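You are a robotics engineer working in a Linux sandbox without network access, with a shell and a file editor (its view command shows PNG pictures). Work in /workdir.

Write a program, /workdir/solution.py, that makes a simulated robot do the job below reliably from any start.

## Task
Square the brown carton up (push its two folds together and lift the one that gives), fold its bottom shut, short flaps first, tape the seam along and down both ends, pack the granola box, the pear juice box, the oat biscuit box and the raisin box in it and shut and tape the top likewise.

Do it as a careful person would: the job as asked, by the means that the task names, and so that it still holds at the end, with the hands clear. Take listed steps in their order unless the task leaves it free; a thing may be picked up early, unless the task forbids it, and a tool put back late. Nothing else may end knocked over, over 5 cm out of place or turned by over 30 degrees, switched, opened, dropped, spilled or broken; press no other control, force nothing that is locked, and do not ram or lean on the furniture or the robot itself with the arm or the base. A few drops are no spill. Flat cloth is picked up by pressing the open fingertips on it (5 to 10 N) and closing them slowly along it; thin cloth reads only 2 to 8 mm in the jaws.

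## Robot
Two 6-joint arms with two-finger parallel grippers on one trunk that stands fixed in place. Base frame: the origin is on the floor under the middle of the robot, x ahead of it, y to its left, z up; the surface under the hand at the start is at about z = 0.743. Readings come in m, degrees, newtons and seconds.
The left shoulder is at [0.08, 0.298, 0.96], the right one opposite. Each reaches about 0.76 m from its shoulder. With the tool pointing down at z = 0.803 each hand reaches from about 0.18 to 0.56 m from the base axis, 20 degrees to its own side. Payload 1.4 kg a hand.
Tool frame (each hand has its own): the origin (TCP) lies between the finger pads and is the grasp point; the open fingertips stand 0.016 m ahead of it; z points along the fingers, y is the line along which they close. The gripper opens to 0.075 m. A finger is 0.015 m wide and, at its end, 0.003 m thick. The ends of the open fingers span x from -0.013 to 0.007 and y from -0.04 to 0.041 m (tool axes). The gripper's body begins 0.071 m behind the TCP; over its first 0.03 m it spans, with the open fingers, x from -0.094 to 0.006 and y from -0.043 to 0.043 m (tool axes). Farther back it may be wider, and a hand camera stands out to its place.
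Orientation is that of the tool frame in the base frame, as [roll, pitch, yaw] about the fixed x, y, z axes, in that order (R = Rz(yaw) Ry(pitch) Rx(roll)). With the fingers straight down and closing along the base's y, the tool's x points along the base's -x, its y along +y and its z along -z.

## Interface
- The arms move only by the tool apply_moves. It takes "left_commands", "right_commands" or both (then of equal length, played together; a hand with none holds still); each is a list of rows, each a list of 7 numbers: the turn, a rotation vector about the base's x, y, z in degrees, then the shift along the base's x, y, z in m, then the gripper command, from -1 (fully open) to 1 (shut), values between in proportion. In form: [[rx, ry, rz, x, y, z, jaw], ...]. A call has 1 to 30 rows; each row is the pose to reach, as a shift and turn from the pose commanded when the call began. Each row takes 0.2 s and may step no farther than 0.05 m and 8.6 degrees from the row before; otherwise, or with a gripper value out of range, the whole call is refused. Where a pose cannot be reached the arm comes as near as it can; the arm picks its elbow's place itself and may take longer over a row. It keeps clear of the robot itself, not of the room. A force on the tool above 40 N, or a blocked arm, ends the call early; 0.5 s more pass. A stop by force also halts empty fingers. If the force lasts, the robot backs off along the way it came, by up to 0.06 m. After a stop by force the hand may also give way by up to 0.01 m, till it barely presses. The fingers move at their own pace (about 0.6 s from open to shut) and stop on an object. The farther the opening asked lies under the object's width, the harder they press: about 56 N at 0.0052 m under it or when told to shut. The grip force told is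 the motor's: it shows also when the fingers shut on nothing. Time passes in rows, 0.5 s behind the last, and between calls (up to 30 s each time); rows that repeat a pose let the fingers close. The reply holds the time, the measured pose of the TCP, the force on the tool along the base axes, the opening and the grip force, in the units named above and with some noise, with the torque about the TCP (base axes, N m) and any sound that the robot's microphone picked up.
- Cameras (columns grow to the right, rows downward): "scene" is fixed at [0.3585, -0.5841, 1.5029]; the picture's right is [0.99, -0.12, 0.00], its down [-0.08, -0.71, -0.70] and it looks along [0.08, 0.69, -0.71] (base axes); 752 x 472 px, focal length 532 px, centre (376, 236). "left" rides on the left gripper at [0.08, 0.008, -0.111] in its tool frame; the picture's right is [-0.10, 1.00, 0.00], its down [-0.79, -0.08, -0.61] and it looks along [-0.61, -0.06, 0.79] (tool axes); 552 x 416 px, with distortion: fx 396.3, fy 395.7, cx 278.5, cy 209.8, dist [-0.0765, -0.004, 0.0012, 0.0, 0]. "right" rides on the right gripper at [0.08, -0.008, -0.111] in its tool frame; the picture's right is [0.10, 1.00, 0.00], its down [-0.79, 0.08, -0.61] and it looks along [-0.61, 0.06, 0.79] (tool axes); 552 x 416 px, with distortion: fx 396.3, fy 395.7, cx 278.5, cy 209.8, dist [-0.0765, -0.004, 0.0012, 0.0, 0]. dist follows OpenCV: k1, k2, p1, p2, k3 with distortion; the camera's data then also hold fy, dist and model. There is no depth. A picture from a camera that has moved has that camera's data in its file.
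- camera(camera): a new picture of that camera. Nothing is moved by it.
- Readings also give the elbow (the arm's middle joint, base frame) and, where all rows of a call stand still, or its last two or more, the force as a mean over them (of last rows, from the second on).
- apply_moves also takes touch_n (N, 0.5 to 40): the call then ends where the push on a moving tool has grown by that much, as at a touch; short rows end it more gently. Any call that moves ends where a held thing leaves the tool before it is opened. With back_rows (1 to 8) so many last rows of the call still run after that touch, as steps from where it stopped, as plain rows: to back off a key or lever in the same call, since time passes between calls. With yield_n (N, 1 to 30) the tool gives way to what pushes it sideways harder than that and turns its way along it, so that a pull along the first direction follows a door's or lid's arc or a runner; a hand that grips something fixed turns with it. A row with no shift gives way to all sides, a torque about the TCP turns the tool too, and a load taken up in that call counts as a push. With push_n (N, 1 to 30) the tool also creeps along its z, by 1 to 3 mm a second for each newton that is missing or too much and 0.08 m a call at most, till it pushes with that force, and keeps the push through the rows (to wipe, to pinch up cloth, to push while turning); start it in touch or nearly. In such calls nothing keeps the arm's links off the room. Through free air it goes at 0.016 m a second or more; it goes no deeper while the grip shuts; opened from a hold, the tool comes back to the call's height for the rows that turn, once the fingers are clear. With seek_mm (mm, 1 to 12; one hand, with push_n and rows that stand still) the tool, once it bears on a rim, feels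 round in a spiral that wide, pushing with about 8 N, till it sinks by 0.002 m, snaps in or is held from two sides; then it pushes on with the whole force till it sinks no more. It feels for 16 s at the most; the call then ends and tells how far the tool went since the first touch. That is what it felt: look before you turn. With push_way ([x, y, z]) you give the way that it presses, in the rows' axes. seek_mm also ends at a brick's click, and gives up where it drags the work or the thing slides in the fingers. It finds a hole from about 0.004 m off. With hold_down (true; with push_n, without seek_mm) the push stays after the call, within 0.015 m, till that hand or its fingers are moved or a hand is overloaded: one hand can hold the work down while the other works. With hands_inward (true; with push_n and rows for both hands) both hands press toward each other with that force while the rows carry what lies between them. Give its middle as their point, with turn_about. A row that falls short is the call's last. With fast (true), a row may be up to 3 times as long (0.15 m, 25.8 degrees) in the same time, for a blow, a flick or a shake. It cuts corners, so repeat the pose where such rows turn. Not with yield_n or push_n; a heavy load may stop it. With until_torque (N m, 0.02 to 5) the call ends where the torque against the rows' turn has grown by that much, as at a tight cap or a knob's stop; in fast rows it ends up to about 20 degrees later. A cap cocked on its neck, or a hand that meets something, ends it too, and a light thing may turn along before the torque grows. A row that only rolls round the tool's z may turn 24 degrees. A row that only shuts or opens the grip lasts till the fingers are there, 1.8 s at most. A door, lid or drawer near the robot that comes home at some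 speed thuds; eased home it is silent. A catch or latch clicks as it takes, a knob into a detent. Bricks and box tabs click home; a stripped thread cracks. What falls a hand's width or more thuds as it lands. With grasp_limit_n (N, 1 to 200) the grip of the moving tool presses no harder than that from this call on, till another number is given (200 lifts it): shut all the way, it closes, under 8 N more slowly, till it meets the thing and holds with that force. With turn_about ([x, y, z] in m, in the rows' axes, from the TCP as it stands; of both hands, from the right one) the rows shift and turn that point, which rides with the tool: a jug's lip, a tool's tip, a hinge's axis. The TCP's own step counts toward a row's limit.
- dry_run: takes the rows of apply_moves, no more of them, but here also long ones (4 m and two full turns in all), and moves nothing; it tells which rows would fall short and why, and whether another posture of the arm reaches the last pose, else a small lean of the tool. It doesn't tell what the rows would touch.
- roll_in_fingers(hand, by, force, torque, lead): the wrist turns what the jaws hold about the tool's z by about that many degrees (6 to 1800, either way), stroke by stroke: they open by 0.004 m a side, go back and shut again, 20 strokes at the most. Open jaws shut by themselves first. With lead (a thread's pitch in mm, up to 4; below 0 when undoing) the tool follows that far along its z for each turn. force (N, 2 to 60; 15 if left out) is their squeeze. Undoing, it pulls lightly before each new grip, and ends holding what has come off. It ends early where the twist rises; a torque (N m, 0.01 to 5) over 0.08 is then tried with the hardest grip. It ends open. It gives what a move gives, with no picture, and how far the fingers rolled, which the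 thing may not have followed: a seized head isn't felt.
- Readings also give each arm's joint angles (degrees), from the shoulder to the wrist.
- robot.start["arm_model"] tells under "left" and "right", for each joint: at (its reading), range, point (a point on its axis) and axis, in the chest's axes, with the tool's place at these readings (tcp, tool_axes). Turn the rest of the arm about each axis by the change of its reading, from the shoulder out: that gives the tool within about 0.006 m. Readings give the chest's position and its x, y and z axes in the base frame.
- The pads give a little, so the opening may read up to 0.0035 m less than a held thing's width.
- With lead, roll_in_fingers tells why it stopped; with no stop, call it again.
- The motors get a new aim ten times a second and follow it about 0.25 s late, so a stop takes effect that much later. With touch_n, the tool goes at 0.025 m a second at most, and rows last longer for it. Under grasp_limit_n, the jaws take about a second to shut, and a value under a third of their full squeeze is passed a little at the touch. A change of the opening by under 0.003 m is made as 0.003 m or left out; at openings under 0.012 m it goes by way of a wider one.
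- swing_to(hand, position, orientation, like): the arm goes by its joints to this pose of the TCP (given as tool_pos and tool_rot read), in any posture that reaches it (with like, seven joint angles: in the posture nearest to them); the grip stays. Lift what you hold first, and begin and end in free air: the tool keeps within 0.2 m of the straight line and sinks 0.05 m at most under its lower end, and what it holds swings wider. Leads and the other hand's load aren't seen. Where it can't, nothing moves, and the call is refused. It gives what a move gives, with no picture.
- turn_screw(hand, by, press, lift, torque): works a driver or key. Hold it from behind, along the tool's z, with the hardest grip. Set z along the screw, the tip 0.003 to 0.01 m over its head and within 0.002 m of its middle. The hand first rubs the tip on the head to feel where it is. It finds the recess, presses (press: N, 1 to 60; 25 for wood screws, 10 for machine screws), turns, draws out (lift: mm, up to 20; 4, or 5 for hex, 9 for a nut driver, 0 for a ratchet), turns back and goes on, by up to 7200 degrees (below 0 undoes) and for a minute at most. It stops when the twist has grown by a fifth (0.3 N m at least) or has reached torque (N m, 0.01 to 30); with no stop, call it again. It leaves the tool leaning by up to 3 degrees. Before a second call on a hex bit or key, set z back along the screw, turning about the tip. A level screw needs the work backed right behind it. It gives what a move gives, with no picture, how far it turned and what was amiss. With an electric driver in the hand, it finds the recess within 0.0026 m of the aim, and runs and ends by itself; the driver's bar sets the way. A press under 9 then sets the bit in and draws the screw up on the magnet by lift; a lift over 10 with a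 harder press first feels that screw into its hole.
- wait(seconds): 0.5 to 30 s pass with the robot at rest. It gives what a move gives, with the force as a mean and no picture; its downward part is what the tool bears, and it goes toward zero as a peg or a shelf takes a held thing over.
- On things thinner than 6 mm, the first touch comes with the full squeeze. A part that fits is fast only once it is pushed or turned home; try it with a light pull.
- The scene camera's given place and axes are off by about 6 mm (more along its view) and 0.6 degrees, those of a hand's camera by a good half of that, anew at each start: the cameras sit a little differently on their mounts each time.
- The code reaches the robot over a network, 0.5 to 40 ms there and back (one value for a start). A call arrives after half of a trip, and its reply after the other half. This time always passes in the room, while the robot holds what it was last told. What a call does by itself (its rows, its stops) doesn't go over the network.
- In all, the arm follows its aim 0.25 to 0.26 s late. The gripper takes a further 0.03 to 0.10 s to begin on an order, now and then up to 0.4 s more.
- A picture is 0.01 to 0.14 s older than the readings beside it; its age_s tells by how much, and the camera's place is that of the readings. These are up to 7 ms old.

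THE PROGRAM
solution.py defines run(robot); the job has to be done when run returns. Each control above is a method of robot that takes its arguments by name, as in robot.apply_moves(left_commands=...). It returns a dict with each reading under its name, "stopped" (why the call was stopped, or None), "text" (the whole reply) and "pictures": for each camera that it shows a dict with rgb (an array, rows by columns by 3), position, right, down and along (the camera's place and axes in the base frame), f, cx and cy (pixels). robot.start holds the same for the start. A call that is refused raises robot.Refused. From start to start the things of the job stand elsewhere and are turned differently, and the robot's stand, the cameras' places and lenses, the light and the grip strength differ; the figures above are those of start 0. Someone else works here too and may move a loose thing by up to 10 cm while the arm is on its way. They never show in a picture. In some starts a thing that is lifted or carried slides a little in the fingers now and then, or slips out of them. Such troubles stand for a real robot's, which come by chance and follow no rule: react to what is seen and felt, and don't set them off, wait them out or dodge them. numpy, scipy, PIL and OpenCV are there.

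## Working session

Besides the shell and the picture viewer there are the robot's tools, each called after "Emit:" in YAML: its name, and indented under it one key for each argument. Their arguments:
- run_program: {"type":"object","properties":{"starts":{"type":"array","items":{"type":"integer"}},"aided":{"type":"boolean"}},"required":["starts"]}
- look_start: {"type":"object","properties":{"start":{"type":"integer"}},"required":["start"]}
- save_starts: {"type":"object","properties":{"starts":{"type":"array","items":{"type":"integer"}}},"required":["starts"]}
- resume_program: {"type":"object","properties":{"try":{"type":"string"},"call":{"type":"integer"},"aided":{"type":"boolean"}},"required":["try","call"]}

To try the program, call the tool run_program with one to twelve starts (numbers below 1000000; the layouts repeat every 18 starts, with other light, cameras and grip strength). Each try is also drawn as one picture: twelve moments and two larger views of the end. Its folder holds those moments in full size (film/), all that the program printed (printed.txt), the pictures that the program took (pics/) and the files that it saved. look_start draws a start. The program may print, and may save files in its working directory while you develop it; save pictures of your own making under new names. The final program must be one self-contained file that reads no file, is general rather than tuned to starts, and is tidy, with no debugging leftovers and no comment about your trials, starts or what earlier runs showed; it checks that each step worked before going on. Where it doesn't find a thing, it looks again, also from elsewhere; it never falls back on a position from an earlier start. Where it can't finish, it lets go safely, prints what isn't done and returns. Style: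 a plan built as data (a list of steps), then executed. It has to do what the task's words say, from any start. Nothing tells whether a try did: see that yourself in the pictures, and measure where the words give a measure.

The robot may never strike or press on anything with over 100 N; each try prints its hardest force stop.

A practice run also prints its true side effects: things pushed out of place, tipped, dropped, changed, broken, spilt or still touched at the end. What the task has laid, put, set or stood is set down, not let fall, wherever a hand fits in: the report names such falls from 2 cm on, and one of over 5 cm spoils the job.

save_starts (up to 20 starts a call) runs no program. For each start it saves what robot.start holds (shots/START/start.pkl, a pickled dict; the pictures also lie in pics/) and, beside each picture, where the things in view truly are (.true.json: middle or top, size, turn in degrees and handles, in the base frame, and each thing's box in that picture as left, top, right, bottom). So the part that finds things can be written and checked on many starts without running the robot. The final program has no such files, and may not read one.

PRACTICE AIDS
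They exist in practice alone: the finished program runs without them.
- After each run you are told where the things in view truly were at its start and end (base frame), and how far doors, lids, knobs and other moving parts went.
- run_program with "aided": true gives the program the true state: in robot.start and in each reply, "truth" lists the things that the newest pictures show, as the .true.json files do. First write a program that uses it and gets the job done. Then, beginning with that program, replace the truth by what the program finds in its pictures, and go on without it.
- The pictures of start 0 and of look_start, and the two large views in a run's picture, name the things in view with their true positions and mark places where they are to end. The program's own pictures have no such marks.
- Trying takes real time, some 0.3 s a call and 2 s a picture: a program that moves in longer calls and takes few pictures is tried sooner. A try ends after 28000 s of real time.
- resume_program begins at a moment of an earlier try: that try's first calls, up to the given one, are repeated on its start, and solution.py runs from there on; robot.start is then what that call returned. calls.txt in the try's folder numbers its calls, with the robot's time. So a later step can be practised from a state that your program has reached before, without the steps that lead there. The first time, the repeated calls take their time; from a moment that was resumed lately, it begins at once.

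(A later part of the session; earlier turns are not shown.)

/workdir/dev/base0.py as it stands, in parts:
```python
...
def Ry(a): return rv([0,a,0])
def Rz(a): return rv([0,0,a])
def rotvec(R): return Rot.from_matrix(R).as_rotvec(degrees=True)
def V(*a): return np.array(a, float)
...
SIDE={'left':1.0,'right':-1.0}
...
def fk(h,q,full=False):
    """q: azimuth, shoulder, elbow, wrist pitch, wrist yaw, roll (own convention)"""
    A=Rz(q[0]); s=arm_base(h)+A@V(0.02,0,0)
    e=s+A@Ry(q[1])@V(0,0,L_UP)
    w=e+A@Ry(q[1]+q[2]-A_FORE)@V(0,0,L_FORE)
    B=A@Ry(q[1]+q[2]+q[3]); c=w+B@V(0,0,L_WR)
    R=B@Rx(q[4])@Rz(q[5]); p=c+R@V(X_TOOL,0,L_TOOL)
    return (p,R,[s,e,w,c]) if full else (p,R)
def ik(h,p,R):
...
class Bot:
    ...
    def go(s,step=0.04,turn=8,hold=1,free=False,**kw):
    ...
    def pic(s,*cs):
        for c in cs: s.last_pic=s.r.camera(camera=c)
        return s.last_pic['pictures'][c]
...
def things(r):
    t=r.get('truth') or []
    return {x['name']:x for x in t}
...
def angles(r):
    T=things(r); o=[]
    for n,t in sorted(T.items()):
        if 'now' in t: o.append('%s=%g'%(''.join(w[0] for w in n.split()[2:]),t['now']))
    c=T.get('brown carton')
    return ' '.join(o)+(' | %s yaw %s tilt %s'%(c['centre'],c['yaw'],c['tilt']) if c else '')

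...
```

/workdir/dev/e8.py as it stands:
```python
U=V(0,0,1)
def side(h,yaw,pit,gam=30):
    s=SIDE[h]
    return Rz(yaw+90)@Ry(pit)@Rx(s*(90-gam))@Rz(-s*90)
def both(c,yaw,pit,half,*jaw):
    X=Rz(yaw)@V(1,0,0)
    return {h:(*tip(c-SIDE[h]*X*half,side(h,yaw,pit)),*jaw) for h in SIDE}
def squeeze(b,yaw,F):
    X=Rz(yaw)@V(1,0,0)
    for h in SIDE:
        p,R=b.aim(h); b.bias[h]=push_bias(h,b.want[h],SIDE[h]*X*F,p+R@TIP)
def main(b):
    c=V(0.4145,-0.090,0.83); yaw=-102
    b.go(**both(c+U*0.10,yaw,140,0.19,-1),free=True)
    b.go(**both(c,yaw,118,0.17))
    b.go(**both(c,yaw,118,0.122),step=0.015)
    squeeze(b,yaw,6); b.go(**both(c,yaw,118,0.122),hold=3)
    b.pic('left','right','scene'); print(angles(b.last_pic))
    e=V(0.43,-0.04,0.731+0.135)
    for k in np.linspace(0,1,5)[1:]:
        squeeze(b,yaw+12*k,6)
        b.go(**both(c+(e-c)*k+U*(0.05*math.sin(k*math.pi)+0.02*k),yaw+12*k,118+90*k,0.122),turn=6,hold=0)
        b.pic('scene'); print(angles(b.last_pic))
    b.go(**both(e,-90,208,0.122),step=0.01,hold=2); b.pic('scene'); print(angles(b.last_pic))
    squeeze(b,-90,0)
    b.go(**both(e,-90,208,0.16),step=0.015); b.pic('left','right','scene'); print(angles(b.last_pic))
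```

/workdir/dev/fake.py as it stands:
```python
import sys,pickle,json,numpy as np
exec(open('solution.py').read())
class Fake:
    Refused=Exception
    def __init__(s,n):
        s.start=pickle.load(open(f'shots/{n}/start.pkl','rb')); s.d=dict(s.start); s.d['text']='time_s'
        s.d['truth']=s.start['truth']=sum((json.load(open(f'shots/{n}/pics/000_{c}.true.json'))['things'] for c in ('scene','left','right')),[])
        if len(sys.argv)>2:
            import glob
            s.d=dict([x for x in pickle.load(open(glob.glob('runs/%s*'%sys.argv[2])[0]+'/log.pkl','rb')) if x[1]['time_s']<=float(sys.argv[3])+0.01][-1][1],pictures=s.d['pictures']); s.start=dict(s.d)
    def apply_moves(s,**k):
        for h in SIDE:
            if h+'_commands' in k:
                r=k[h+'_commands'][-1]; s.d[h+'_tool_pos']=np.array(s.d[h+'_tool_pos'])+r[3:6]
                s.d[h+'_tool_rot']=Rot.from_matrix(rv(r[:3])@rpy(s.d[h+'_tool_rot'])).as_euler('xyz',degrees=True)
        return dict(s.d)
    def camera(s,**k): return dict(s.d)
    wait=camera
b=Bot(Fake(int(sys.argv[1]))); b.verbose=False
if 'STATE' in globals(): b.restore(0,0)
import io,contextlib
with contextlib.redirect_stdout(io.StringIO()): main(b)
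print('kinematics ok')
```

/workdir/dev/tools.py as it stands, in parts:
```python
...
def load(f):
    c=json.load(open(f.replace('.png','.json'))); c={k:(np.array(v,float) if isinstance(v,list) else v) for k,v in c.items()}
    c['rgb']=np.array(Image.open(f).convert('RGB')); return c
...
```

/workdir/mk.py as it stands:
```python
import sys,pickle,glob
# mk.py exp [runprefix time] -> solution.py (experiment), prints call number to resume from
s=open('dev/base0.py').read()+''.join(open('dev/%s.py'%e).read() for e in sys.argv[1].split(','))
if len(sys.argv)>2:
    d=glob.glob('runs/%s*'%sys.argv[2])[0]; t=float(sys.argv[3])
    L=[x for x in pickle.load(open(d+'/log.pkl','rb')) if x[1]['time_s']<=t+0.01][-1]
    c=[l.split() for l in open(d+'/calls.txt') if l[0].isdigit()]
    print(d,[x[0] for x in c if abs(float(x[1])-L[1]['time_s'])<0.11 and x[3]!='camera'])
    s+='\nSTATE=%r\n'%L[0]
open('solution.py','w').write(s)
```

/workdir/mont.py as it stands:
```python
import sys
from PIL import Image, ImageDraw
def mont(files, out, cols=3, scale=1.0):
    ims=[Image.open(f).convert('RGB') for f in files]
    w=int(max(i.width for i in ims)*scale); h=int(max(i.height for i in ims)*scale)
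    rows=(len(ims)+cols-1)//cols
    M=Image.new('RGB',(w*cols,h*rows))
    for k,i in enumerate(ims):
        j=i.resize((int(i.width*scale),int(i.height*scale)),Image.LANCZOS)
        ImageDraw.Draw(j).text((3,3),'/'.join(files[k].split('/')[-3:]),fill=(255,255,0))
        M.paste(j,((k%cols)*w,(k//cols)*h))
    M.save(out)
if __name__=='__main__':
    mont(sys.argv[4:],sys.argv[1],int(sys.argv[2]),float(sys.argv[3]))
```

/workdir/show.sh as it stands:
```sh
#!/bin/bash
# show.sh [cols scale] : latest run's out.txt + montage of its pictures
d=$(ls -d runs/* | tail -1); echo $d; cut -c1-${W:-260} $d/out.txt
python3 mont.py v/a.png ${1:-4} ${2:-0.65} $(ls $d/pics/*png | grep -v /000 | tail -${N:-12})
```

```bash
cd /workdir && N=8 W=190 ./show.sh 4 0.5
```

```text
runs/017_start14
  t=57.0 l [0.434 0.047 0.835] err [1. 4. 0.] lag [-4.9 -0.1 -0.5  0.9  4.4  0.3] F [ 2.7 15.1  3.7] op 0.0745
  t=57.0 r [ 0.375 -0.219  0.834] err [-2.  0. -0.] lag [ 3.2 -0.4 -0.2  1.7 -4.3 -0.4] F [ -2.3 -15.2   3.1] op 0.0747
  t=58.1 l [0.433 0.047 0.877] err [-1.  3. -8.] lag [-4.7 -1.  -0.3  0.5  4.5 -1. ] F [ 5.  14.2 -4.5] op 0.075
  t=58.1 r [ 0.377 -0.219  0.886] err [-0.  0.  1.] lag [ 3.   0.3  0.1  0.9 -4.4  0.9] F [ -1.5 -15.2  -2.7] op 0.0747
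  t=59.7 l [0.414 0.032 0.921] err [-19. -25.   7.] lag [-0.5 -0.3 -0.3  2.   1.2 -0.1] F [-1.2  0.8 -1.8] op 0.075
  t=59.7 r [ 0.386 -0.192  0.923] err [-5. 17.  9.] lag [ 0.4  0.2  0.6  2.2 -2.6 -0.6] F [ 0.1 -1.5 -2.6] op 0.075
bbf=0 btf=0.1 bw=129.8 fbf=0.6 lbf=1.3 ltf=-0 lw=50.2 rbf=-0 rtf=-0 rw=50.2
  t=61.2 l [0.416 0.041 0.93 ] err [-17. -28.  13.] lag [-0.   0.   0.2  1.1  0.4 -0.7] F [-4.9 -0.4  1.5] op 0.075
  t=61.2 r [ 0.397 -0.178  0.927] err [-8. 20. 11.] lag [ 0.5  0.  -0.1  1.8 -0.4 -0.2] F [-2.8  0.1  1.4] op 0.075
bbf=0 btf=0.1 bw=130.9 fbf=0.6 lbf=1.4 ltf=-0 lw=49.1 rbf=-0 rtf=-0 rw=49.1
  t=62.8 l [0.424 0.054 0.937] err [-10. -28.  20.] lag [-0.2  0.8 -0.1  1.8 -0.2 -0.2] F [-5.8  1.   2.1] op 0.0747
  t=62.8 r [ 0.416 -0.167  0.931] err [-4. 20. 14.] lag [0.8 0.2 0.4 0.7 0.1 0.5] F [-3.3 -0.5  0.4] op 0.075
bbf=0 btf=0.2 bw=107.3 fbf=0.6 lbf=1.4 ltf=-0 lw=72.7 rbf=-0 rtf=0.1 rw=72.7
  t=64.4 l [0.441 0.065 0.95 ] err [  6. -30.  49.] lag [-0.3  2.6  1.1  2.6 -5.2 -1.3] F [-4.5 -0.6  7.6] op 0.0747
  t=64.4 r [ 0.433 -0.155  0.91 ] err [-2. 20. 10.] lag [ 1.1  0.8 -0.8  2.1 -0.2 -0.3] F [-4.7 -1.7  0.1] op 0.075
bbf=0 btf=1.9 bw=107.1 fbf=0.6 lbf=1.4 ltf=-0 lw=72.9 rbf=-0 rtf=0.5 rw=72.9
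  t=65.9 l [0.448 0.071 0.948] err [ 13. -23.  72.] lag [ -0.2   3.9   1.4   2.  -10.8  -2.1] F [ 0.5  0.1 15. ] op 0.0745
  t=65.9 r [ 0.429 -0.156  0.882] err [-6. 18.  7.] lag [ 0.2  0.3 -0.8 -0.2 -0.6 -0.2] F [-1.1 -2.1  1. ] op 0.075
bbf=0 btf=3.8 bw=103.4 fbf=0.6 lbf=1.4 ltf=-0 lw=76.6 rbf=-0 rtf=0.5 rw=76.6
  t=67.3 l [0.451 0.134 0.901] err [16.  1. 26.] lag [-0.6  0.9  2.1 -0.7 -4.9 -1.5] F [0.7 0.8 2.1] op 0.0747
  t=67.3 r [ 0.44  -0.213  0.877] err [ 5. -0.  1.] lag [-0.1  0.   1.   0.4  0.  -0.2] F [-4.8  1.5  1.5] op 0.075
bbf=0.1 btf=1.9 bw=55.2 fbf=0.5 lbf=1.3 ltf=-0.5 lw=124.8 rbf=-0 rtf=0.5 rw=124.8 | [0.418, -0.085, 0.761] yaw -90.0 tilt 14
```

View /workdir/v/a.png

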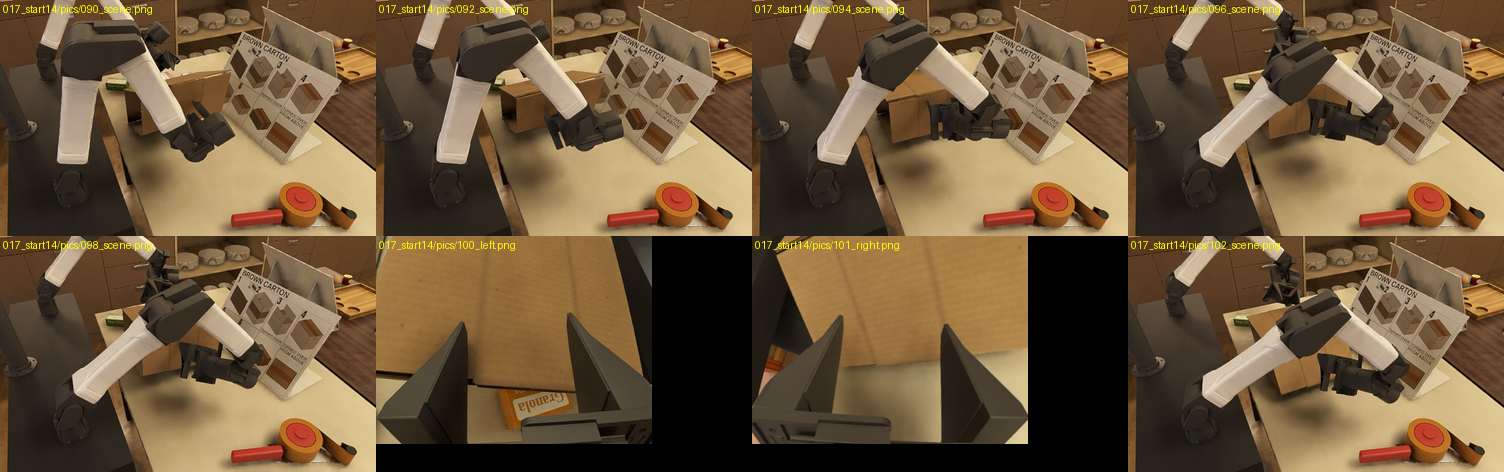

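```bash
cd /workdir
cat > /tmp/q.py <<'EOF'
import sys; sys.path.insert(0,'/workdir/dev')
from base0 import *
def marg(c,yaw,pit,flip):
    X=Rz(yaw)@V(1,0,0)
    return min(ik(h,c-SIDE[h]*X*0.12,Rz(yaw+90)@Ry(pit)@Rz(flip))[1] for h in SIDE)
xs=(0.28,0.32,0.36,0.40,0.44,0.48,0.52)
print('        ',*['%7.2f'%x for x in xs])
for z in (0.79,0.82,0.85,0.88,0.92,0.96,0.98,1.0):
    o=[]
    for x in xs:
        ok=[p for p in range(60,260,2) if marg(V(x,0,z),-90,p,0)>3]
        o.append('%3d-%3d'%(min(ok),max(ok)) if ok else '   -   ')
    print('    %.2f'%z,*o)
import json
for n in range(18):
    T={t['name']:t for c in ('scene','left','right') for t in json.load(open(f'/workdir/shots/{n}/pics/000_{c}.true.json'))['things']}
    c=T.get('brown carton'); l=T.get('leaflet'); g=T.get('red tape gun')
    print(n,c and (c['centre'],c['yaw']),l and (l['centre'][:2],l['yaw']),g and (g['centre'][:2],g['yaw']))
EOF
python3 /tmp/q.py
```

```text
            0.28    0.32    0.36    0.40    0.44    0.48    0.52
    0.79 104-226 108-218 108-210 106-204 104-196 102-186  98-176
    0.82 102-224 104-216 104-208 104-200 102-194 100-186  96-176
    0.85  98-218 100-212 100-204 100-198  98-190  96-184  94-174
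    0.88  96-214  98-206  98-200  96-194  96-188  94-180  90-172
    0.92  94-206  94-200  92-194  92-188  90-182  90-176  88-168
    0.96  90-196  88-190  88-186  88-182  86-176  84-170  82-162
    0.98  88-190  86-186  86-182  86-178  84-172  82-168  80-160
    1.00  86-184  84-182  84-178  82-174  82-170  80-164  78-156
0 ([0.381, 0.049, 0.745], -70.0) None None
1 ([0.518, -0.112, 0.748], -124.0) None None
2 ([0.471, -0.153, 0.732], -104.0) None None
3 ([0.467, -0.284, 0.746], -100.0) None None
4 None None None
5 None None None
6 ([0.402, -0.086, 0.74], -83.0) None None
7 ([0.422, 0.107, 0.733], -27.0) None None
8 ([0.52, -0.119, 0.739], -95.0) None None
9 ([0.365, -0.075, 0.733], 9.0) None None
10 ([0.364, -0.276, 0.737], -94.0) None None
11 ([0.353, -0.126, 0.75], -149.0) ([0.538, -0.353], -135.0) None
12 ([0.495, -0.036, 0.748], -62.0) None None
13 None None None
14 ([0.406, -0.132, 0.732], -104.0) None None
15 ([0.414, -0.29, 0.748], -107.0) None None
16 ([0.392, -0.254, 0.737], -106.0) None None
17 ([0.449, -0.088, 0.733], -69.0) None None
```

```bash
cd /workdir && cat > dev/e10.py <<'EOF'
U=V(0,0,1)
def pair(c,yaw,pit,half,*jaw):
    X=Rz(yaw)@V(1,0,0)
    return {h:(c-SIDE[h]*X*half,Rz(yaw+90)@Ry(pit),*jaw) for h in SIDE}
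def main(b):
    yaw=-102; Z=Rz(yaw+90)@V(1,0,0); X=Rz(yaw)@V(1,0,0)
    c=V(0.4145,-0.088,0.855)-Z*0.115+X*0.007
    b.go(**pair(c-Z*0.07+U*0.08,yaw,120,0.17,-0.6),free=True)
    b.go(**pair(c-Z*0.06+U*0.01,yaw,108,0.12))
    b.go(**pair(c,yaw,108,0.12),step=0.015)
    b.pic('left','right','scene'); print(angles(b.last_pic))
    b.go(**pair(c,yaw,108,0.12,1),hold=6,grasp_limit_n=25)
    print(b.last['left_grip_force'],b.last['right_grip_force'])
    b.pic('left','right','scene'); print(angles(b.last_pic))
    e=V(0.43,-0.04,0.731+0.25)
    for k in np.linspace(0,1,5)[1:]:
        a=math.radians(68*k); p=c+(e-c)*k; p[2]=0.731+0.25*math.sin(a)+0.124*math.cos(a)+0.01
        b.go(**pair(p,yaw+12*k,108+65*k,0.12),turn=6,hold=0)
        b.pic('scene'); print(angles(b.last_pic))
    b.go(**pair(p,-90,173,0.12),hold=3,grasp_limit_n=5)
    print(b.last['left_grip_force'],b.last['right_grip_force']); b.pic('scene'); print(angles(b.last_pic))
    b.go(**pair(e,-90,173,0.12),step=0.008,hold=2); b.pic('scene'); print(angles(b.last_pic))
    b.go(**pair(e,-90,173,0.12,-0.5),hold=3); b.pic('left','right','scene'); print(angles(b.last_pic))
EOF
python3 mk.py e10 014 47.5;  python3 dev/fake.py 14 014 47.5
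```

```text
runs/014_start14 ['67']Traceback (most recent call last):
  File "/workdir/dev/fake.py", line 22, in <module>
    with contextlib.redirect_stdout(io.StringIO()): main(b)
                                                    ~~~~^^^
  File "<string>", line 189, in main
  File "<string>", line 124, in go
  File "<string>", line 110, in solve
RuntimeError: out of reach left [0.4213 0.0774 1.0173] [-31.  38.  44.  87.  -6. -30.] 1
```

```bash
cd /workdir && sed -i 's/e=V(0.43,-0.04/e=V(0.41,-0.04/; s/108+65\*k/108+63*k/; s/173/171/g' dev/e10.py; python3 mk.py e10 014 47.5;  python3 dev/fake.py 14 014 47.5
```

```text
runs/014_start14 ['67']Traceback (most recent call last):
  File "/workdir/dev/fake.py", line 22, in <module>
    with contextlib.redirect_stdout(io.StringIO()): main(b)
                                                    ~~~~^^^
  File "<string>", line 189, in main
  File "<string>", line 124, in go
  File "<string>", line 110, in solve
RuntimeError: out of reach left [0.41   0.08   1.0192] [-31.  39.  42.  92.  -5. -31.] -4
```

Emit:
resume_program:
  try: "runs/014_start14"
  call: 67
  aided: true

```text
start 14: the program ran to its end; ended at 63 s after 22 calls; force stops 0; side effects: none; picture: runs/018_start14/film.png
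truly, at the start (base frame, m): brown carton middle [0.406, -0.132, 0.732], turned -104.0 degrees; granola box middle [0.365, 0.134, 0.749], turned 25.0 degrees; brown carton inside top [0.362, -0.121, 0.819], turned -104.0 degrees; pear juice box middle [0.308, 0.313, 0.749], turned 147.0 degrees; oat biscuit box middle [0.606, 0.206, 0.746], turned 83.0 degrees; raisin box middle [0.521, 0.278, 0.743], turned 93.0 degrees; brown carton left bottom flap middle [0.327, -0.076, 0.739], turned to 0.0 degrees (shut 90.0, open 0.0); brown carton front bottom flap middle [0.315, -0.109, 0.732], turned to 0.0 degrees (shut 90.0, open 0.0); brown carton left wall middle [0.414, -0.098, 0.739], turned to 2.0 degrees (shut 90.0, open 0.0); brown carton back bottom flap middle [0.272, -0.274, 0.742], turned to 0.0 degrees (shut 90.0, open 0.0); brown carton right bottom flap middle [0.267, -0.309, 0.735], turned to -0.0 degrees (shut 90.0, open 0.0); brown carton back wall middle [0.363, -0.297, 0.742], turned to 178.0 degrees (shut 90.0, open 0.0); brown carton left top flap middle [0.502, -0.121, 0.739], turned to 0.0 degrees (shut 90.0, open 0.0); brown carton front top flap middle [0.497, -0.156, 0.732], turned to 0.0 degrees (shut 90.0, open 0.0); brown carton right wall middle [0.355, -0.331, 0.735], turned to 2.0 degrees (shut 90.0, open 0.0); brown carton back top flap middle [0.454, -0.32, 0.742], turned to 0.0 degrees (shut 90.0, open 0.0)
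truly, at the end (base frame, m): brown carton middle [0.448, -0.068, 0.732], turned -94.0 degrees; granola box middle [0.365, 0.137, 0.749], turned 23.0 degrees; pear juice box middle [0.308, 0.313, 0.749], turned 147.0 degrees; oat biscuit box middle [0.606, 0.206, 0.746], turned 83.0 degrees; raisin box middle [0.521, 0.278, 0.743], turned 93.0 degrees; brown carton back bottom flap middle [0.352, -0.096, 0.901], turned to 1.5 degrees (shut 90.0, open 0.0); brown carton back wall middle [0.445, -0.103, 0.903], turned to 101.8 degrees (shut 90.0, open 0.0); brown carton back top flap middle [0.539, -0.11, 0.903], turned to -0.0 degrees (shut 90.0, open 0.0); brown carton right bottom flap middle [0.348, -0.2, 0.817], turned to -0.0 degrees (shut 90.0, open 0.0); brown carton left bottom flap middle [0.366, 0.042, 0.818], turned to 1.4 degrees (shut 90.0, open 0.0); brown carton right wall middle [0.437, -0.207, 0.817], turned to 78.2 degrees (shut 90.0, open 0.0); brown carton left wall middle [0.456, 0.036, 0.818], turned to 78.2 degrees (shut 90.0, open 0.0); brown carton right top flap middle [0.527, -0.214, 0.817], turned to -0.0 degrees (shut 90.0, open 0.0); brown carton left top flap middle [0.546, 0.029, 0.818], turned to -0.0 degrees (shut 90.0, open 0.0); brown carton front bottom flap middle [0.354, -0.061, 0.733], turned to 0.2 degrees (shut 90.0, open 0.0); leaflet middle [0.734, -0.142, 0.863], turned -84.0 degrees
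truly, parts that move: brown carton left bottom flap turns from 90 (shut) to 0 (open) degrees: 0 at the start, 0 to 1.4 on the way, 1.4 at the end; brown carton front bottom flap turns from 90 (shut) to 0 (open) degrees: 0 at the start, 0 to 0.2 on the way, 0.2 at the end; brown carton left wall turns from 90 (shut) to 0 (open) degrees: 2 at the start, 2 to 78.9 on the way, 78.2 at the end; brown carton back bottom flap turns from 90 (shut) to 0 (open) degrees: 0 at the start, 0 to 1.5 on the way, 1.5 at the end; brown carton right bottom flap turns from 90 (shut) to 0 (open) degrees: -0 at the start, -0 to -0 on the way, -0 at the end; brown carton back wall turns from 90 (shut) to 0 (open) degrees: 178 at the start, 101.1 to 178 on the way, 101.8 at the end; brown carton left top flap turns from 90 (shut) to 0 (open) degrees: 0 at the start, 0 to 0 on the way, -0 at the end; brown carton front top flap turns from 90 (shut) to 0 (open) degrees: 0 at the start, 0 to 0.2 on the way, 0.2 at the end
```

```bash
cd /workdir && N=12 W=190 ./show.sh 4 0.5
```

```text
runs/018_start14
  t=50.6 l [0.268 0.112 0.934] err [ 0.  3. -1.] lag [-0.9  0.4 -0.2 -0.3 -1.1 -0.5] F [ 2.2 -2.6  1.9] op 0.0595
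  t=50.6 r [ 0.196 -0.225  0.934] err [-1. -2. -1.] lag [ 1.   1.9 -0.4  0.5  0.9  1.2] F [-0.2  1.5  1. ] op 0.0595
   !! ["left hand out of reach, approached as far as the arm can: row 3 (row 3: the arm would meet the robot's body; short by 0.013 m and 2.0 degrees)", "right hand out of reach, approached 
   resync left [ 0.0027 -0.002   0.0049] []
   resync right [ 0.0002  0.0001 -0.0002] []
  t=53.2 l [0.28  0.074 0.921] err [ 2. -0.  3.] lag [-0.  -0.1  0.1  0.9  0.7  0.1] F [-0.2  0.9 -0.7] op 0.0595
  t=53.2 r [ 0.21  -0.187  0.907] err [ 0.  0. -0.] lag [ 0.1  0.2 -0.1  0.3  0.1  0.4] F [ 2.1 -0.7  0.4] op 0.0595
   !! ["left hand out of reach, approached as far as the arm can: row 1 (row 1: the arm would meet the robot's body; short by 0.015 m and 2.0 degrees)", "right hand out of reach, approached 
   resync left [0.0003 0.0003 0.0002] []
   resync right [-0.0001  0.0004  0.    ] []
  t=55.5 l [0.28  0.074 0.921] err [0. 0. 0.] lag [-0.1  0.   0.  -0.1  0.   0. ] F [-0.4  0.4  0.9] op 0.0595
  t=55.5 r [ 0.212 -0.181  0.907] err [-0.  0. -0.] lag [-0.1  0.2 -0.1  0.2 -0.   0.3] F [ 0.  -1.1  0.1] op 0.0595
bbf=-0 btf=-0 bw=101.8 fbf=0.2 lbf=1.4 ltf=-0 lw=78.2 rbf=-0 rtf=-0 rw=78.2 | [0.418, -0.071, 0.732] yaw -102.0 tilt 0
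   !! ["left hand out of reach, approached as far as the arm can: row 1 (row 1: the arm would meet the robot's body; short by 0.028 m and 4.0 degrees)", "right hand out of reach, approached 
   resync left [-0.0003 -0.0004  0.0001] []
   resync right [-0.0002  0.0006  0.0001] []
  t=58.5 l [0.282 0.072 0.922] err [-0. -0.  0.] lag [ 0.1 -0.1  0.1 -0.1  0.2  0.2] F [-1. -1.  0.] op 0.0
  t=58.5 r [ 0.217 -0.174  0.906] err [-0.  1.  0.] lag [-0.1  0.1 -0.   0.2 -0.   0.1] F [ 0.5  0.3 -0.2] op 0.0
0.1 0.2
bbf=-0 btf=-0 bw=101.8 fbf=0.2 ftf=0.2 lbf=1.4 ltf=-0 lw=78.2 rbf=-0 rtf=-0 rw=78.2 | [0.418, -0.071, 0.732] yaw -102.0 tilt 0
  t=59.9 l [0.349 0.053 0.938] err [ 3. -2.  5.] lag [ 0.2  0.6 -0.9  2.6  0.8  0.1] F [-2.   2.4 -0.5] op 0.0
  t=59.9 r [ 0.309 -0.181  0.935] err [0. 1. 2.] lag [-0.8 -0.5  0.6 -0.8 -1.8 -2.1] F [-0.6 -0.9 -0.9] op 0.0
bbf=1.5 btf=-0 bw=101.2 fbf=0.2 lbf=1.4 ltf=-0 lw=78.8 rbf=-0 rtf=-0 rw=78.8 | [0.448, -0.068, 0.732] yaw -94.0 tilt 0
  t=61.2 l [0.373 0.058 0.99 ] err [ 6. -6.  7.] lag [ 0.3  0.5 -0.3  2.5  0.7 -0.1] F [-2.5  2.8 -0.3] op 0.0
  t=61.2 r [ 0.35  -0.174  0.987] err [7. 1. 3.] lag [ 0.   0.2 -0.4  2.3 -1.1 -0.1] F [-2.2 -0.3 -1. ] op 0.0
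bbf=1.5 btf=-0 bw=101.8 fbf=0.2 lbf=1.4 ltf=-0 lw=78.2 rbf=-0 rtf=-0 rw=78.2 | [0.448, -0.068, 0.732] yaw -94.0 tilt 0
  t=62.6 l [0.394 0.071 1.017] err [ 5. -1.  4.] lag [-0.1  0.9 -0.9  2.2  0.4 -0.1] F [-3.2  2.3 -3.2] op 0.0
  t=62.6 r [ 0.384 -0.165  1.014] err [8. 2. 1.] lag [-0.1 -0.2  0.   1.9 -0.7 -0.3] F [-2.3 -0.4 -2. ] op 0.0
bbf=1.5 btf=-0 bw=101.8 fbf=0.2 lbf=1.4 ltf=-0 lw=78.2 rbf=-0 rtf=-0 rw=78.2 | [0.448, -0.068, 0.732] yaw -94.0 tilt 0
Traceback (most recent call last):
  File "solution.py", line 161, in run
    try: main(b)
         ~~~~^^^
  File "solution.py", line 189, in main
    b.go(**pair(p,yaw+12*k,108+63*k,0.12),turn=6,hold=0)
    ~~~~^^^^^^^^^^^^^^^^^^^^^^^^^^^^^^^^^^^^^^^^^^^^^^^^
  File "solution.py", line 124, in go
    else: P={h:[s.solve(h,x) for x in lin(s.aim(h),G[h],1,180,n)] for h in G}
                ~~~~~~~^^^^^
  File "solution.py", line 110, in solve
    if m<2: raise RuntimeError('out of reach %s %s %s %.0f'%(h,pose[0],q.round(0),m))
            ^^^^^^^^^^^^^^^^^^^^^^^^^^^^^^^^^^^^^^^^^^^^^^^^^^^^^^^^^^^^^^^^^^^^^^^^^
RuntimeError: out of reach left [0.41   0.08   1.0192] [-31.  39.  42.  92.  -5. -31.] -4
```

View /workdir/v/a.png

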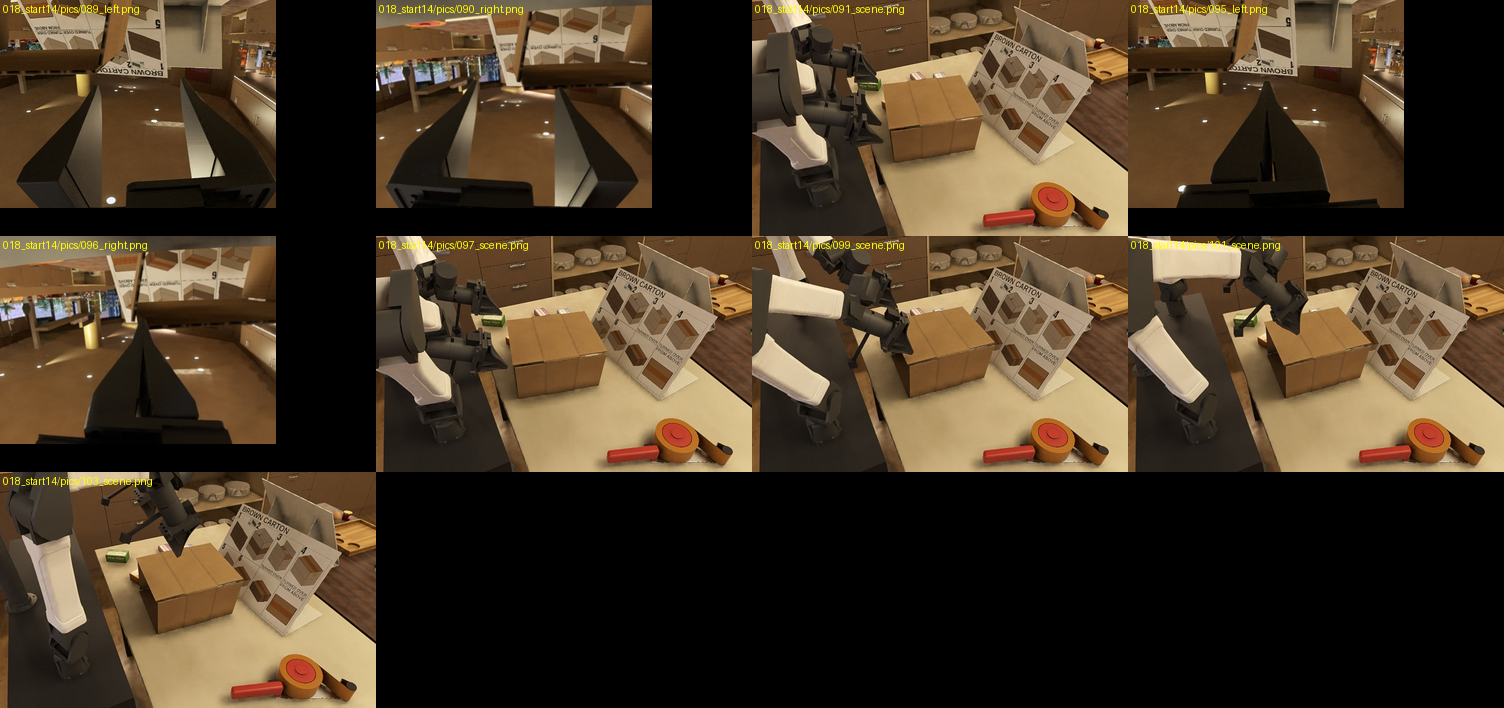

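```bash
cd /workdir && cat > dev/e11.py <<'EOF'
def main(b):
    import re
    h='right'; rng=np.random.default_rng(0); out=[]
    b.go(right=(V(0.38,-0.25,1.0),Ry(130),1),left=(V(0.25,0.55,1.0),Rz(40)@Ry(160)),free=True,hold=2)
    p0,R0=b.cmd[h]
    while len(out)<260:
        p=V(rng.uniform(0.12,0.40),rng.uniform(-0.6,0.15),rng.uniform(0.74,0.95)); R=Rz(rng.uniform(-40,90))@Ry(rng.uniform(95,200))@Rz(rng.uniform(-120,120))
        q,m=ik(h,p,R)
        if m<4: continue
        pts=[p+R@V(0.08,0,-0.111),p+R@V(-0.09,0,-0.08),*fk(h,q,True)[2][2:]]
        if min(max(x[0]-0.15,x[2]-0.88) for x in pts)>0.09 or min(max(x[0]-0.15,x[2]-0.88) for x in pts)<-0.03: continue
        Q=np.linspace(b.want[h],ik(h,p+V(0.08,0,0.03),R)[0],5)[1:]
        P=[fk(h,x) for x in Q]+[(p,R)]
        try: r=b.r.dry_run(right_commands=[[*map(float,rotvec(R@R0.T)),*map(float,p-p0),1.0] for p,R in P])
        except b.r.Refused as e: print(e); continue
        out.append((q,r['text']))
        if len(out)<6: print(r['text'][:600], [k for k in r])
    pickle.dump(out,open('dry.pkl','wb'))
EOF
python3 mk.py e11
```

```text
(no output)
```

Emit:
run_program:
  starts: [4]

```text
start 4: the program ran to its end; ended at 5 s after 261 calls; force stops 0; side effects: none; picture: runs/019_start4/film.png
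truly, at the start (base frame, m): granola box middle [0.441, -0.017, 0.75], turned -67.0 degrees; brown carton inside top [0.462, -0.29, 0.82], turned -80.0 degrees; pear juice box middle [0.522, 0.103, 0.75], turned -131.0 degrees; oat biscuit box middle [0.594, -0.067, 0.747], turned 130.0 degrees; raisin box middle [0.649, 0.049, 0.744], turned -95.0 degrees; brown carton left bottom flap middle [0.411, -0.264, 0.741], turned to 0.0 degrees (shut 90.0, open 0.0); brown carton front bottom flap middle [0.413, -0.299, 0.734], turned to 0.0 degrees (shut 90.0, open 0.0); brown carton left wall middle [0.499, -0.248, 0.741], turned to 2.0 degrees (shut 90.0, open 0.0); brown carton back bottom flap middle [0.443, -0.466, 0.744], turned to 0.0 degrees (shut 90.0, open 0.0); brown carton left top flap middle [0.588, -0.232, 0.741], turned to 0.0 degrees (shut 90.0, open 0.0); brown carton front top flap middle [0.598, -0.265, 0.734], turned to 0.0 degrees (shut 90.0, open 0.0); brown carton right bottom flap middle [0.453, -0.5, 0.737], turned to -0.0 degrees (shut 90.0, open 0.0); brown carton back wall middle [0.536, -0.449, 0.744], turned to 178.0 degrees (shut 90.0, open 0.0); brown carton right wall middle [0.542, -0.484, 0.737], turned to 2.0 degrees (shut 90.0, open 0.0); brown carton back top flap middle [0.628, -0.433, 0.744], turned to 0.0 degrees (shut 90.0, open 0.0); brown carton right top flap middle [0.63, -0.468, 0.737], turned to -0.0 degrees (shut 90.0, open 0.0)
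truly, at the end (base frame, m): granola box middle [0.441, -0.017, 0.75], turned -67.0 degrees; brown carton inside top [0.462, -0.29, 0.82], turned -80.0 degrees; pear juice box middle [0.522, 0.103, 0.75], turned -131.0 degrees; oat biscuit box middle [0.594, -0.067, 0.747], turned 130.0 degrees; raisin box middle [0.649, 0.049, 0.744], turned -95.0 degrees; brown carton left bottom flap middle [0.411, -0.264, 0.741], turned to 0.0 degrees (shut 90.0, open 0.0); brown carton front bottom flap middle [0.413, -0.299, 0.734], turned to 0.0 degrees (shut 90.0, open 0.0); brown carton left wall middle [0.499, -0.248, 0.741], turned to 2.0 degrees (shut 90.0, open 0.0); brown carton left top flap middle [0.588, -0.232, 0.741], turned to 0.0 degrees (shut 90.0, open 0.0); brown carton back bottom flap middle [0.443, -0.466, 0.744], turned to 0.0 degrees (shut 90.0, open 0.0); brown carton front top flap middle [0.598, -0.265, 0.734], turned to 0.0 degrees (shut 90.0, open 0.0); brown carton back wall middle [0.536, -0.449, 0.744], turned to 178.0 degrees (shut 90.0, open 0.0); brown carton right bottom flap middle [0.453, -0.5, 0.737], turned to -0.0 degrees (shut 90.0, open 0.0); brown carton right wall middle [0.542, -0.484, 0.737], turned to 2.0 degrees (shut 90.0, open 0.0); brown carton back top flap middle [0.628, -0.433, 0.744], turned to 0.0 degrees (shut 90.0, open 0.0); brown carton right top flap middle [0.63, -0.468, 0.737], turned to -0.0 degrees (shut 90.0, open 0.0)
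truly, parts that move: brown carton left bottom flap turns from 90 (shut) to 0 (open) degrees: 0 at the start, 0 to 0 on the way, 0 at the end; brown carton front bottom flap turns from 90 (shut) to 0 (open) degrees: 0 at the start, 0 to 0 on the way, 0 at the end; brown carton left wall turns from 90 (shut) to 0 (open) degrees: 2 at the start, 2 to 2 on the way, 2 at the end; brown carton back bottom flap turns from 90 (shut) to 0 (open) degrees: 0 at the start, 0 to 0 on the way, 0 at the end; brown carton left top flap turns from 90 (shut) to 0 (open) degrees: 0 at the start, 0 to 0 on the way, 0 at the end; brown carton front top flap turns from 90 (shut) to 0 (open) degrees: 0 at the start, 0 to 0 on the way, 0 at the end; brown carton right bottom flap turns from 90 (shut) to 0 (open) degrees: -0 at the start, -0 to -0 on the way, -0 at the end; brown carton back wall turns from 90 (shut) to 0 (open) degrees: 178 at the start, 178 to 178 on the way, 178 at the end
```

```bash
cd /workdir && cat runs/019*/out.txt | cut -c1-700
```

```text
  t=2.5 l [0.249 0.549 0.999] err [-1. -1. -1.] lag [ 0.1 -0.  -0.1 -0.3  0.  -0.3] F [2.7 2.5 1.3] op 0.0751
  t=2.5 r [ 0.377 -0.251  0.997] err [-3. -1. -3.] lag [-0.1  0.3 -0.6 -0.2 -0.4 -0.2] F [ 2.2 -0.3  2.5] op 0.0
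every row is in reach ['stopped', 'text', 'every row is in reach', 'pictures']
every row is in reach ['stopped', 'text', 'every row is in reach', 'pictures']
right hand would fall short: row 5 (row 5: the arm would meet the robot's body; short by 0.012 m and 0.0 degrees; no clear posture reaches the last pose from here; it does with the tool turned by [-13.0, -1.0, -8.0] degrees about the base axes) ['stopped', 'text', 'right hand would fall short', 'pictures']
right hand would fall short: row 5 (row 5: the arm would meet the robot's body; short by 0.02 m and 0.0 degrees; no clear posture reaches the last pose from here) ['stopped', 'text', 'right hand would fall short', 'pictures']
right hand would fall short: row 5 (row 5: the arm would meet the robot's body; short by 0.064 m and 0.0 degrees; no clear posture reaches the last pose from here; it does with the tool turned by [-18.0, 21.0, 11.0] degrees about the base axes) ['stopped', 'text', 'right hand would fall short', 'pictures']
```

```bash
cd /workdir && cat > /tmp/q.py <<'EOF'
import sys,re; sys.path.insert(0,'/workdir/dev')
from base0 import *
from scipy.optimize import minimize
D=pickle.load(open('/workdir/runs/019_start4/dry.pkl','rb'))
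P=[];Y=[];S=[]
for q,t in D:
    p,R,J=fk('right',q,True)
    P.append([p+R@V(0.08,0,-0.125),p+R@V(-0.075,0.025,-0.09),p+R@V(-0.075,-0.025,-0.09),p+R@V(-0.044,0,-0.12),J[2],J[3],J[1],p,(J[1]+J[2])/2])
    Y.append('row 5' in t or '5 (' in t); m=re.search(r'row 5: [^;]*; short by ([\d.]+)',t); S.append(float(m[1]) if m else 0)
P=np.array(P);Y=np.array(Y);S=np.array(S); print(Y.sum(),set(re.findall(r'row \d: ([^;]*);',' '.join(t for _,t in D))))
def sd(w):
    d=np.stack([P[...,0]-w[0],np.abs(P[...,1])-w[1],P[...,2]-w[2],w[3]-P[...,2]],-1)
    s=np.linalg.norm(np.maximum(d,0),axis=-1)+np.minimum(d.max(-1),0)
    return s-V(w[4],w[5],w[5],w[6],w[7],w[7],w[8],w[9],w[8])
w0=V(.15,.42,.89,.8,.04,.025,.04,.04,.04,.01)
f=lambda w: np.logaddexp(0,np.where(Y,1,-1)*sd(w).min(1)/0.004).sum()+((w-w0)**2).sum()*2000
r=minimize(f,w0,method='Powell'); print(r.x,r.fun); s=sd(r.x)
for i in range(len(Y)):
    if (s[i].min()<0)!=Y[i]: print(Y[i],S[i],s[i].min().round(3),s[i].argmin(),D[i][0].round(0),P[i,0].round(2))
EOF
python3 /tmp/q.py
```

```text
102 {"the arm would meet the robot's body", 'joint 4 at its end (1 is at the shoulder)', 'joint 6 at its end (1 is at the shoulder)', 'joint 3 at its end (1 is at the shoulder)'}
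[0.1516 0.4213 0.866  0.7842 0.0231 0.0336 0.0491 0.0367 0.04   0.0277] 73.7415459036906
False 0.0 -0.005 0 [ 26.  16. 144.  12. -11.  23.] [ 0.15 -0.19  0.88]
False 0.0 -0.006 7 [ 74.  37.  84.  65.  -7. -49.] [ 0.23 -0.01  0.98]
False 0.0 -0.002 0 [66. 45. 91. 48. 27. 23.] [ 0.16 -0.02  0.89]
True 0.016 0.019 7 [ 99.  10. 121.  45.  54.  32.] [ 0.03 -0.11  0.95]
True 0.06 0.03 7 [-26. -49. 157.  45. -13.  12.] [ 0.09 -0.27  0.96]
False 0.0 -0.011 7 [ 69. -11. 151.  -6. -11. -27.] [ 0.17 -0.14  0.9 ]
True 0.004 0.004 0 [-59.  14. 159. -31. -49.  23.] [ 0.18 -0.37  0.86]
False 0.0 -0.013 7 [ 59.  -2. 131.  57.  -9. -26.] [ 0.16 -0.22  1.01]
True 0.066 0.019 7 [-69. -79. 160.  63. -31.   0.] [ 0.07 -0.25  0.95]
True 0.009 0.003 0 [  6.  12. 158.  10.  -0.  69.] [ 0.18 -0.17  0.87]
False 0.0 -0.008 0 [ 90.  10. 137. -26.  40.   6.] [ 0.08 -0.02  0.88]
True 0.012 0.049 7 [  1.  -7. 147.  35.  -0.   5.] [ 0.14 -0.29  0.95]
False 0.0 -0.001 7 [ 73. -11. 150.   7.  16.   8.] [ 0.1  -0.16  0.91]
False 0.0 -0.002 0 [-77.   7. 162. -53. -73.  31.] [ 0.15 -0.42  0.89]
True 0.032 0.005 7 [104.  16. 128.  77.  48.  69.] [-0.02 -0.19  0.94]
False 0.0 -0.015 7 [ 88.  19. 111.  41.  42.  59.] [ 0.02 -0.    0.92]
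True 0.0 0.03 0 [117. -48. 157.  71.  62.  68.] [ 0.03 -0.28  0.92]
True 0.0 0.006 7 [ 78. -42. 159.  62.  48.  49.] [ 0.03 -0.28  0.93]
```

```bash
cd /workdir
cat > dev/e10.py <<'EOF'
def pair(c,yaw,pit,half,*jaw):
    X=Rz(yaw)@V(1,0,0)
    return {h:(c-SIDE[h]*X*half,Rz(yaw+90)@Ry(pit),*jaw) for h in SIDE}
def main(b):
    yaw=-90; Z=Rz(yaw+90)@V(1,0,0); X=Rz(yaw)@V(1,0,0)
    c=V(0.485,-0.05,0.83)
    squeeze(b,yaw,5); b.go(**both(c,yaw,118,0.122),step=0.015); squeeze(b,yaw,0)
    b.go(**both(c,yaw,118,0.17))
    b.pic('scene'); T=things(b.last_pic); print(angles(b.last_pic),T['brown carton right wall']['centre'])
    c=V(*T['brown carton right wall']['centre'])-X*0.122+U*0.04-Z*0.115+X*0.007
    b.go(**pair(c-Z*0.07+U*0.08,yaw,120,0.19,-0.6),free=True)
    b.go(**pair(c-Z*0.05+U*0.03,yaw,110,0.12))
    b.go(**pair(c,yaw,106,0.12),step=0.015)
    b.pic('left','right','scene'); print(angles(b.last_pic))
    b.go(**pair(c,yaw,106,0.12,1),hold=6,grasp_limit_n=25)
    print(b.last['left_grip_force'],b.last['right_grip_force'])
    b.pic('scene'); print(angles(b.last_pic))
    e=V(0.46,-0.04,0.731+0.25)
    for k in np.linspace(0,1,5)[1:]:
        a=math.radians(62*k); p=c+(e-c)*k; p[2]=0.731+0.25*math.sin(a)+0.127*math.cos(a)+0.005
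        b.go(**pair(p,yaw,106+60*k,0.12),turn=6,hold=0)
        b.pic('scene'); print(angles(b.last_pic))
    b.go(**pair(p,-90,166,0.12),hold=3,grasp_limit_n=5)
    print(b.last['left_grip_force'],b.last['right_grip_force']); b.pic('scene'); print(angles(b.last_pic))
    b.go(**pair(e,-90,166,0.12),step=0.008,hold=2); b.pic('scene'); print(angles(b.last_pic))
    b.go(**pair(e,-90,166,0.12,-0.5),hold=3); b.pic('left','scene'); print(angles(b.last_pic))
EOF
python3 mk.py e8,e10 015 55.9;  python3 dev/fake.py 14 015 55.9
```

```text
runs/015_start14 ['71']Traceback (most recent call last):
  File "/workdir/dev/fake.py", line 22, in <module>
    with contextlib.redirect_stdout(io.StringIO()): main(b)
                                                    ~~~~^^^
  File "<string>", line 208, in main
  File "<string>", line 122, in go
  File "<string>", line 110, in solve
RuntimeError: out of reach right [ 0.206 -0.281  0.939] [ 39. -87. 160.  54.  33.  22.] 1
```

Emit:
resume_program:
  try: "runs/015_start14"
  call: 71
  aided: true

```text
start 14: the program ran to its end; ended at 77 s after 19 calls; force stops 0; side effects: none; picture: runs/020_start14/film.png
truly, at the start (base frame, m): brown carton middle [0.406, -0.132, 0.732], turned -104.0 degrees; granola box middle [0.365, 0.134, 0.749], turned 25.0 degrees; brown carton inside top [0.362, -0.121, 0.819], turned -104.0 degrees; pear juice box middle [0.308, 0.313, 0.749], turned 147.0 degrees; oat biscuit box middle [0.606, 0.206, 0.746], turned 83.0 degrees; raisin box middle [0.521, 0.278, 0.743], turned 93.0 degrees; brown carton left bottom flap middle [0.327, -0.076, 0.739], turned to 0.0 degrees (shut 90.0, open 0.0); brown carton front bottom flap middle [0.315, -0.109, 0.732], turned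 to 0.0 degrees (shut 90.0, open 0.0); brown carton left wall middle [0.414, -0.098, 0.739], turned to 2.0 degrees (shut 90.0, open 0.0); brown carton back bottom flap middle [0.272, -0.274, 0.742], turned to 0.0 degrees (shut 90.0, open 0.0); brown carton right bottom flap middle [0.267, -0.309, 0.735], turned to -0.0 degrees (shut 90.0, open 0.0); brown carton back wall middle [0.363, -0.297, 0.742], turned to 178.0 degrees (shut 90.0, open 0.0); brown carton left top flap middle [0.502, -0.121, 0.739], turned to 0.0 degrees (shut 90.0, open 0.0); brown carton front top flap middle [0.497, -0.156, 0.732], turned to 0.0 degrees (shut 90.0, open 0.0); brown carton right wall middle [0.355, -0.331, 0.735], turned to 2.0 degrees (shut 90.0, open 0.0); brown carton back top flap middle [0.454, -0.32, 0.742], turned to 0.0 degrees (shut 90.0, open 0.0)
truly, at the end (base frame, m): granola box middle [0.365, 0.137, 0.749], turned 23.0 degrees; brown carton inside top [0.384, -0.106, 0.819], turned -85.0 degrees; pear juice box middle [0.308, 0.313, 0.749], turned 147.0 degrees; oat biscuit box middle [0.606, 0.206, 0.746], turned 83.0 degrees; raisin box middle [0.521, 0.278, 0.743], turned 93.0 degrees; brown carton back wall middle [0.44, -0.231, 0.846], turned to 140.0 degrees (shut 90.0, open 0.0); brown carton back top flap middle [0.534, -0.222, 0.846], turned to 0.0 degrees (shut 90.0, open 0.0); brown carton back bottom flap middle [0.347, -0.24, 0.845], turned to 1.2 degrees (shut 90.0, open 0.0); brown carton right wall middle [0.446, -0.287, 0.788], turned to 40.0 degrees (shut 90.0, open 0.0); brown carton left wall middle [0.423, -0.046, 0.791], turned to 40.0 degrees (shut 90.0, open 0.0); brown carton left top flap middle [0.512, -0.037, 0.791], turned to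 -0.0 degrees (shut 90.0, open 0.0); brown carton right top flap middle [0.535, -0.279, 0.787], turned to 0.0 degrees (shut 90.0, open 0.0); brown carton right bottom flap middle [0.356, -0.295, 0.787], turned to 0.0 degrees (shut 90.0, open 0.0); brown carton left bottom flap middle [0.333, -0.055, 0.79], turned to 1.1 degrees (shut 90.0, open 0.0); brown carton front bottom flap middle [0.335, -0.11, 0.733], turned to 0.6 degrees (shut 90.0, open 0.0); leaflet middle [0.736, -0.142, 0.863], turned -84.0 degrees
truly, parts that move: brown carton left bottom flap turns from 90 (shut) to 0 (open) degrees: 0 at the start, 0 to 1.4 on the way, 1.1 at the end; brown carton front bottom flap turns from 90 (shut) to 0 (open) degrees: 0 at the start, 0 to 0.6 on the way, 0.6 at the end; brown carton left wall turns from 90 (shut) to 0 (open) degrees: 2 at the start, 2 to 88.2 on the way, 40 at the end; brown carton back bottom flap turns from 90 (shut) to 0 (open) degrees: 0 at the start, 0 to 1.2 on the way, 1.2 at the end; brown carton right bottom flap turns from 90 (shut) to 0 (open) degrees: -0 at the start, -0 to -0 on the way, 0 at the end; brown carton back wall turns from 90 (shut) to 0 (open) degrees: 178 at the start, 91.9 to 178 on the way, 140 at the end; brown carton left top flap turns from 90 (shut) to 0 (open) degrees: 0 at the start, 0 to 0 on the way, -0 at the end; brown carton front top flap turns from 90 (shut) to 0 (open) degrees: 0 at the start, 0 to 0.2 on the way, 0.2 at the end
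```

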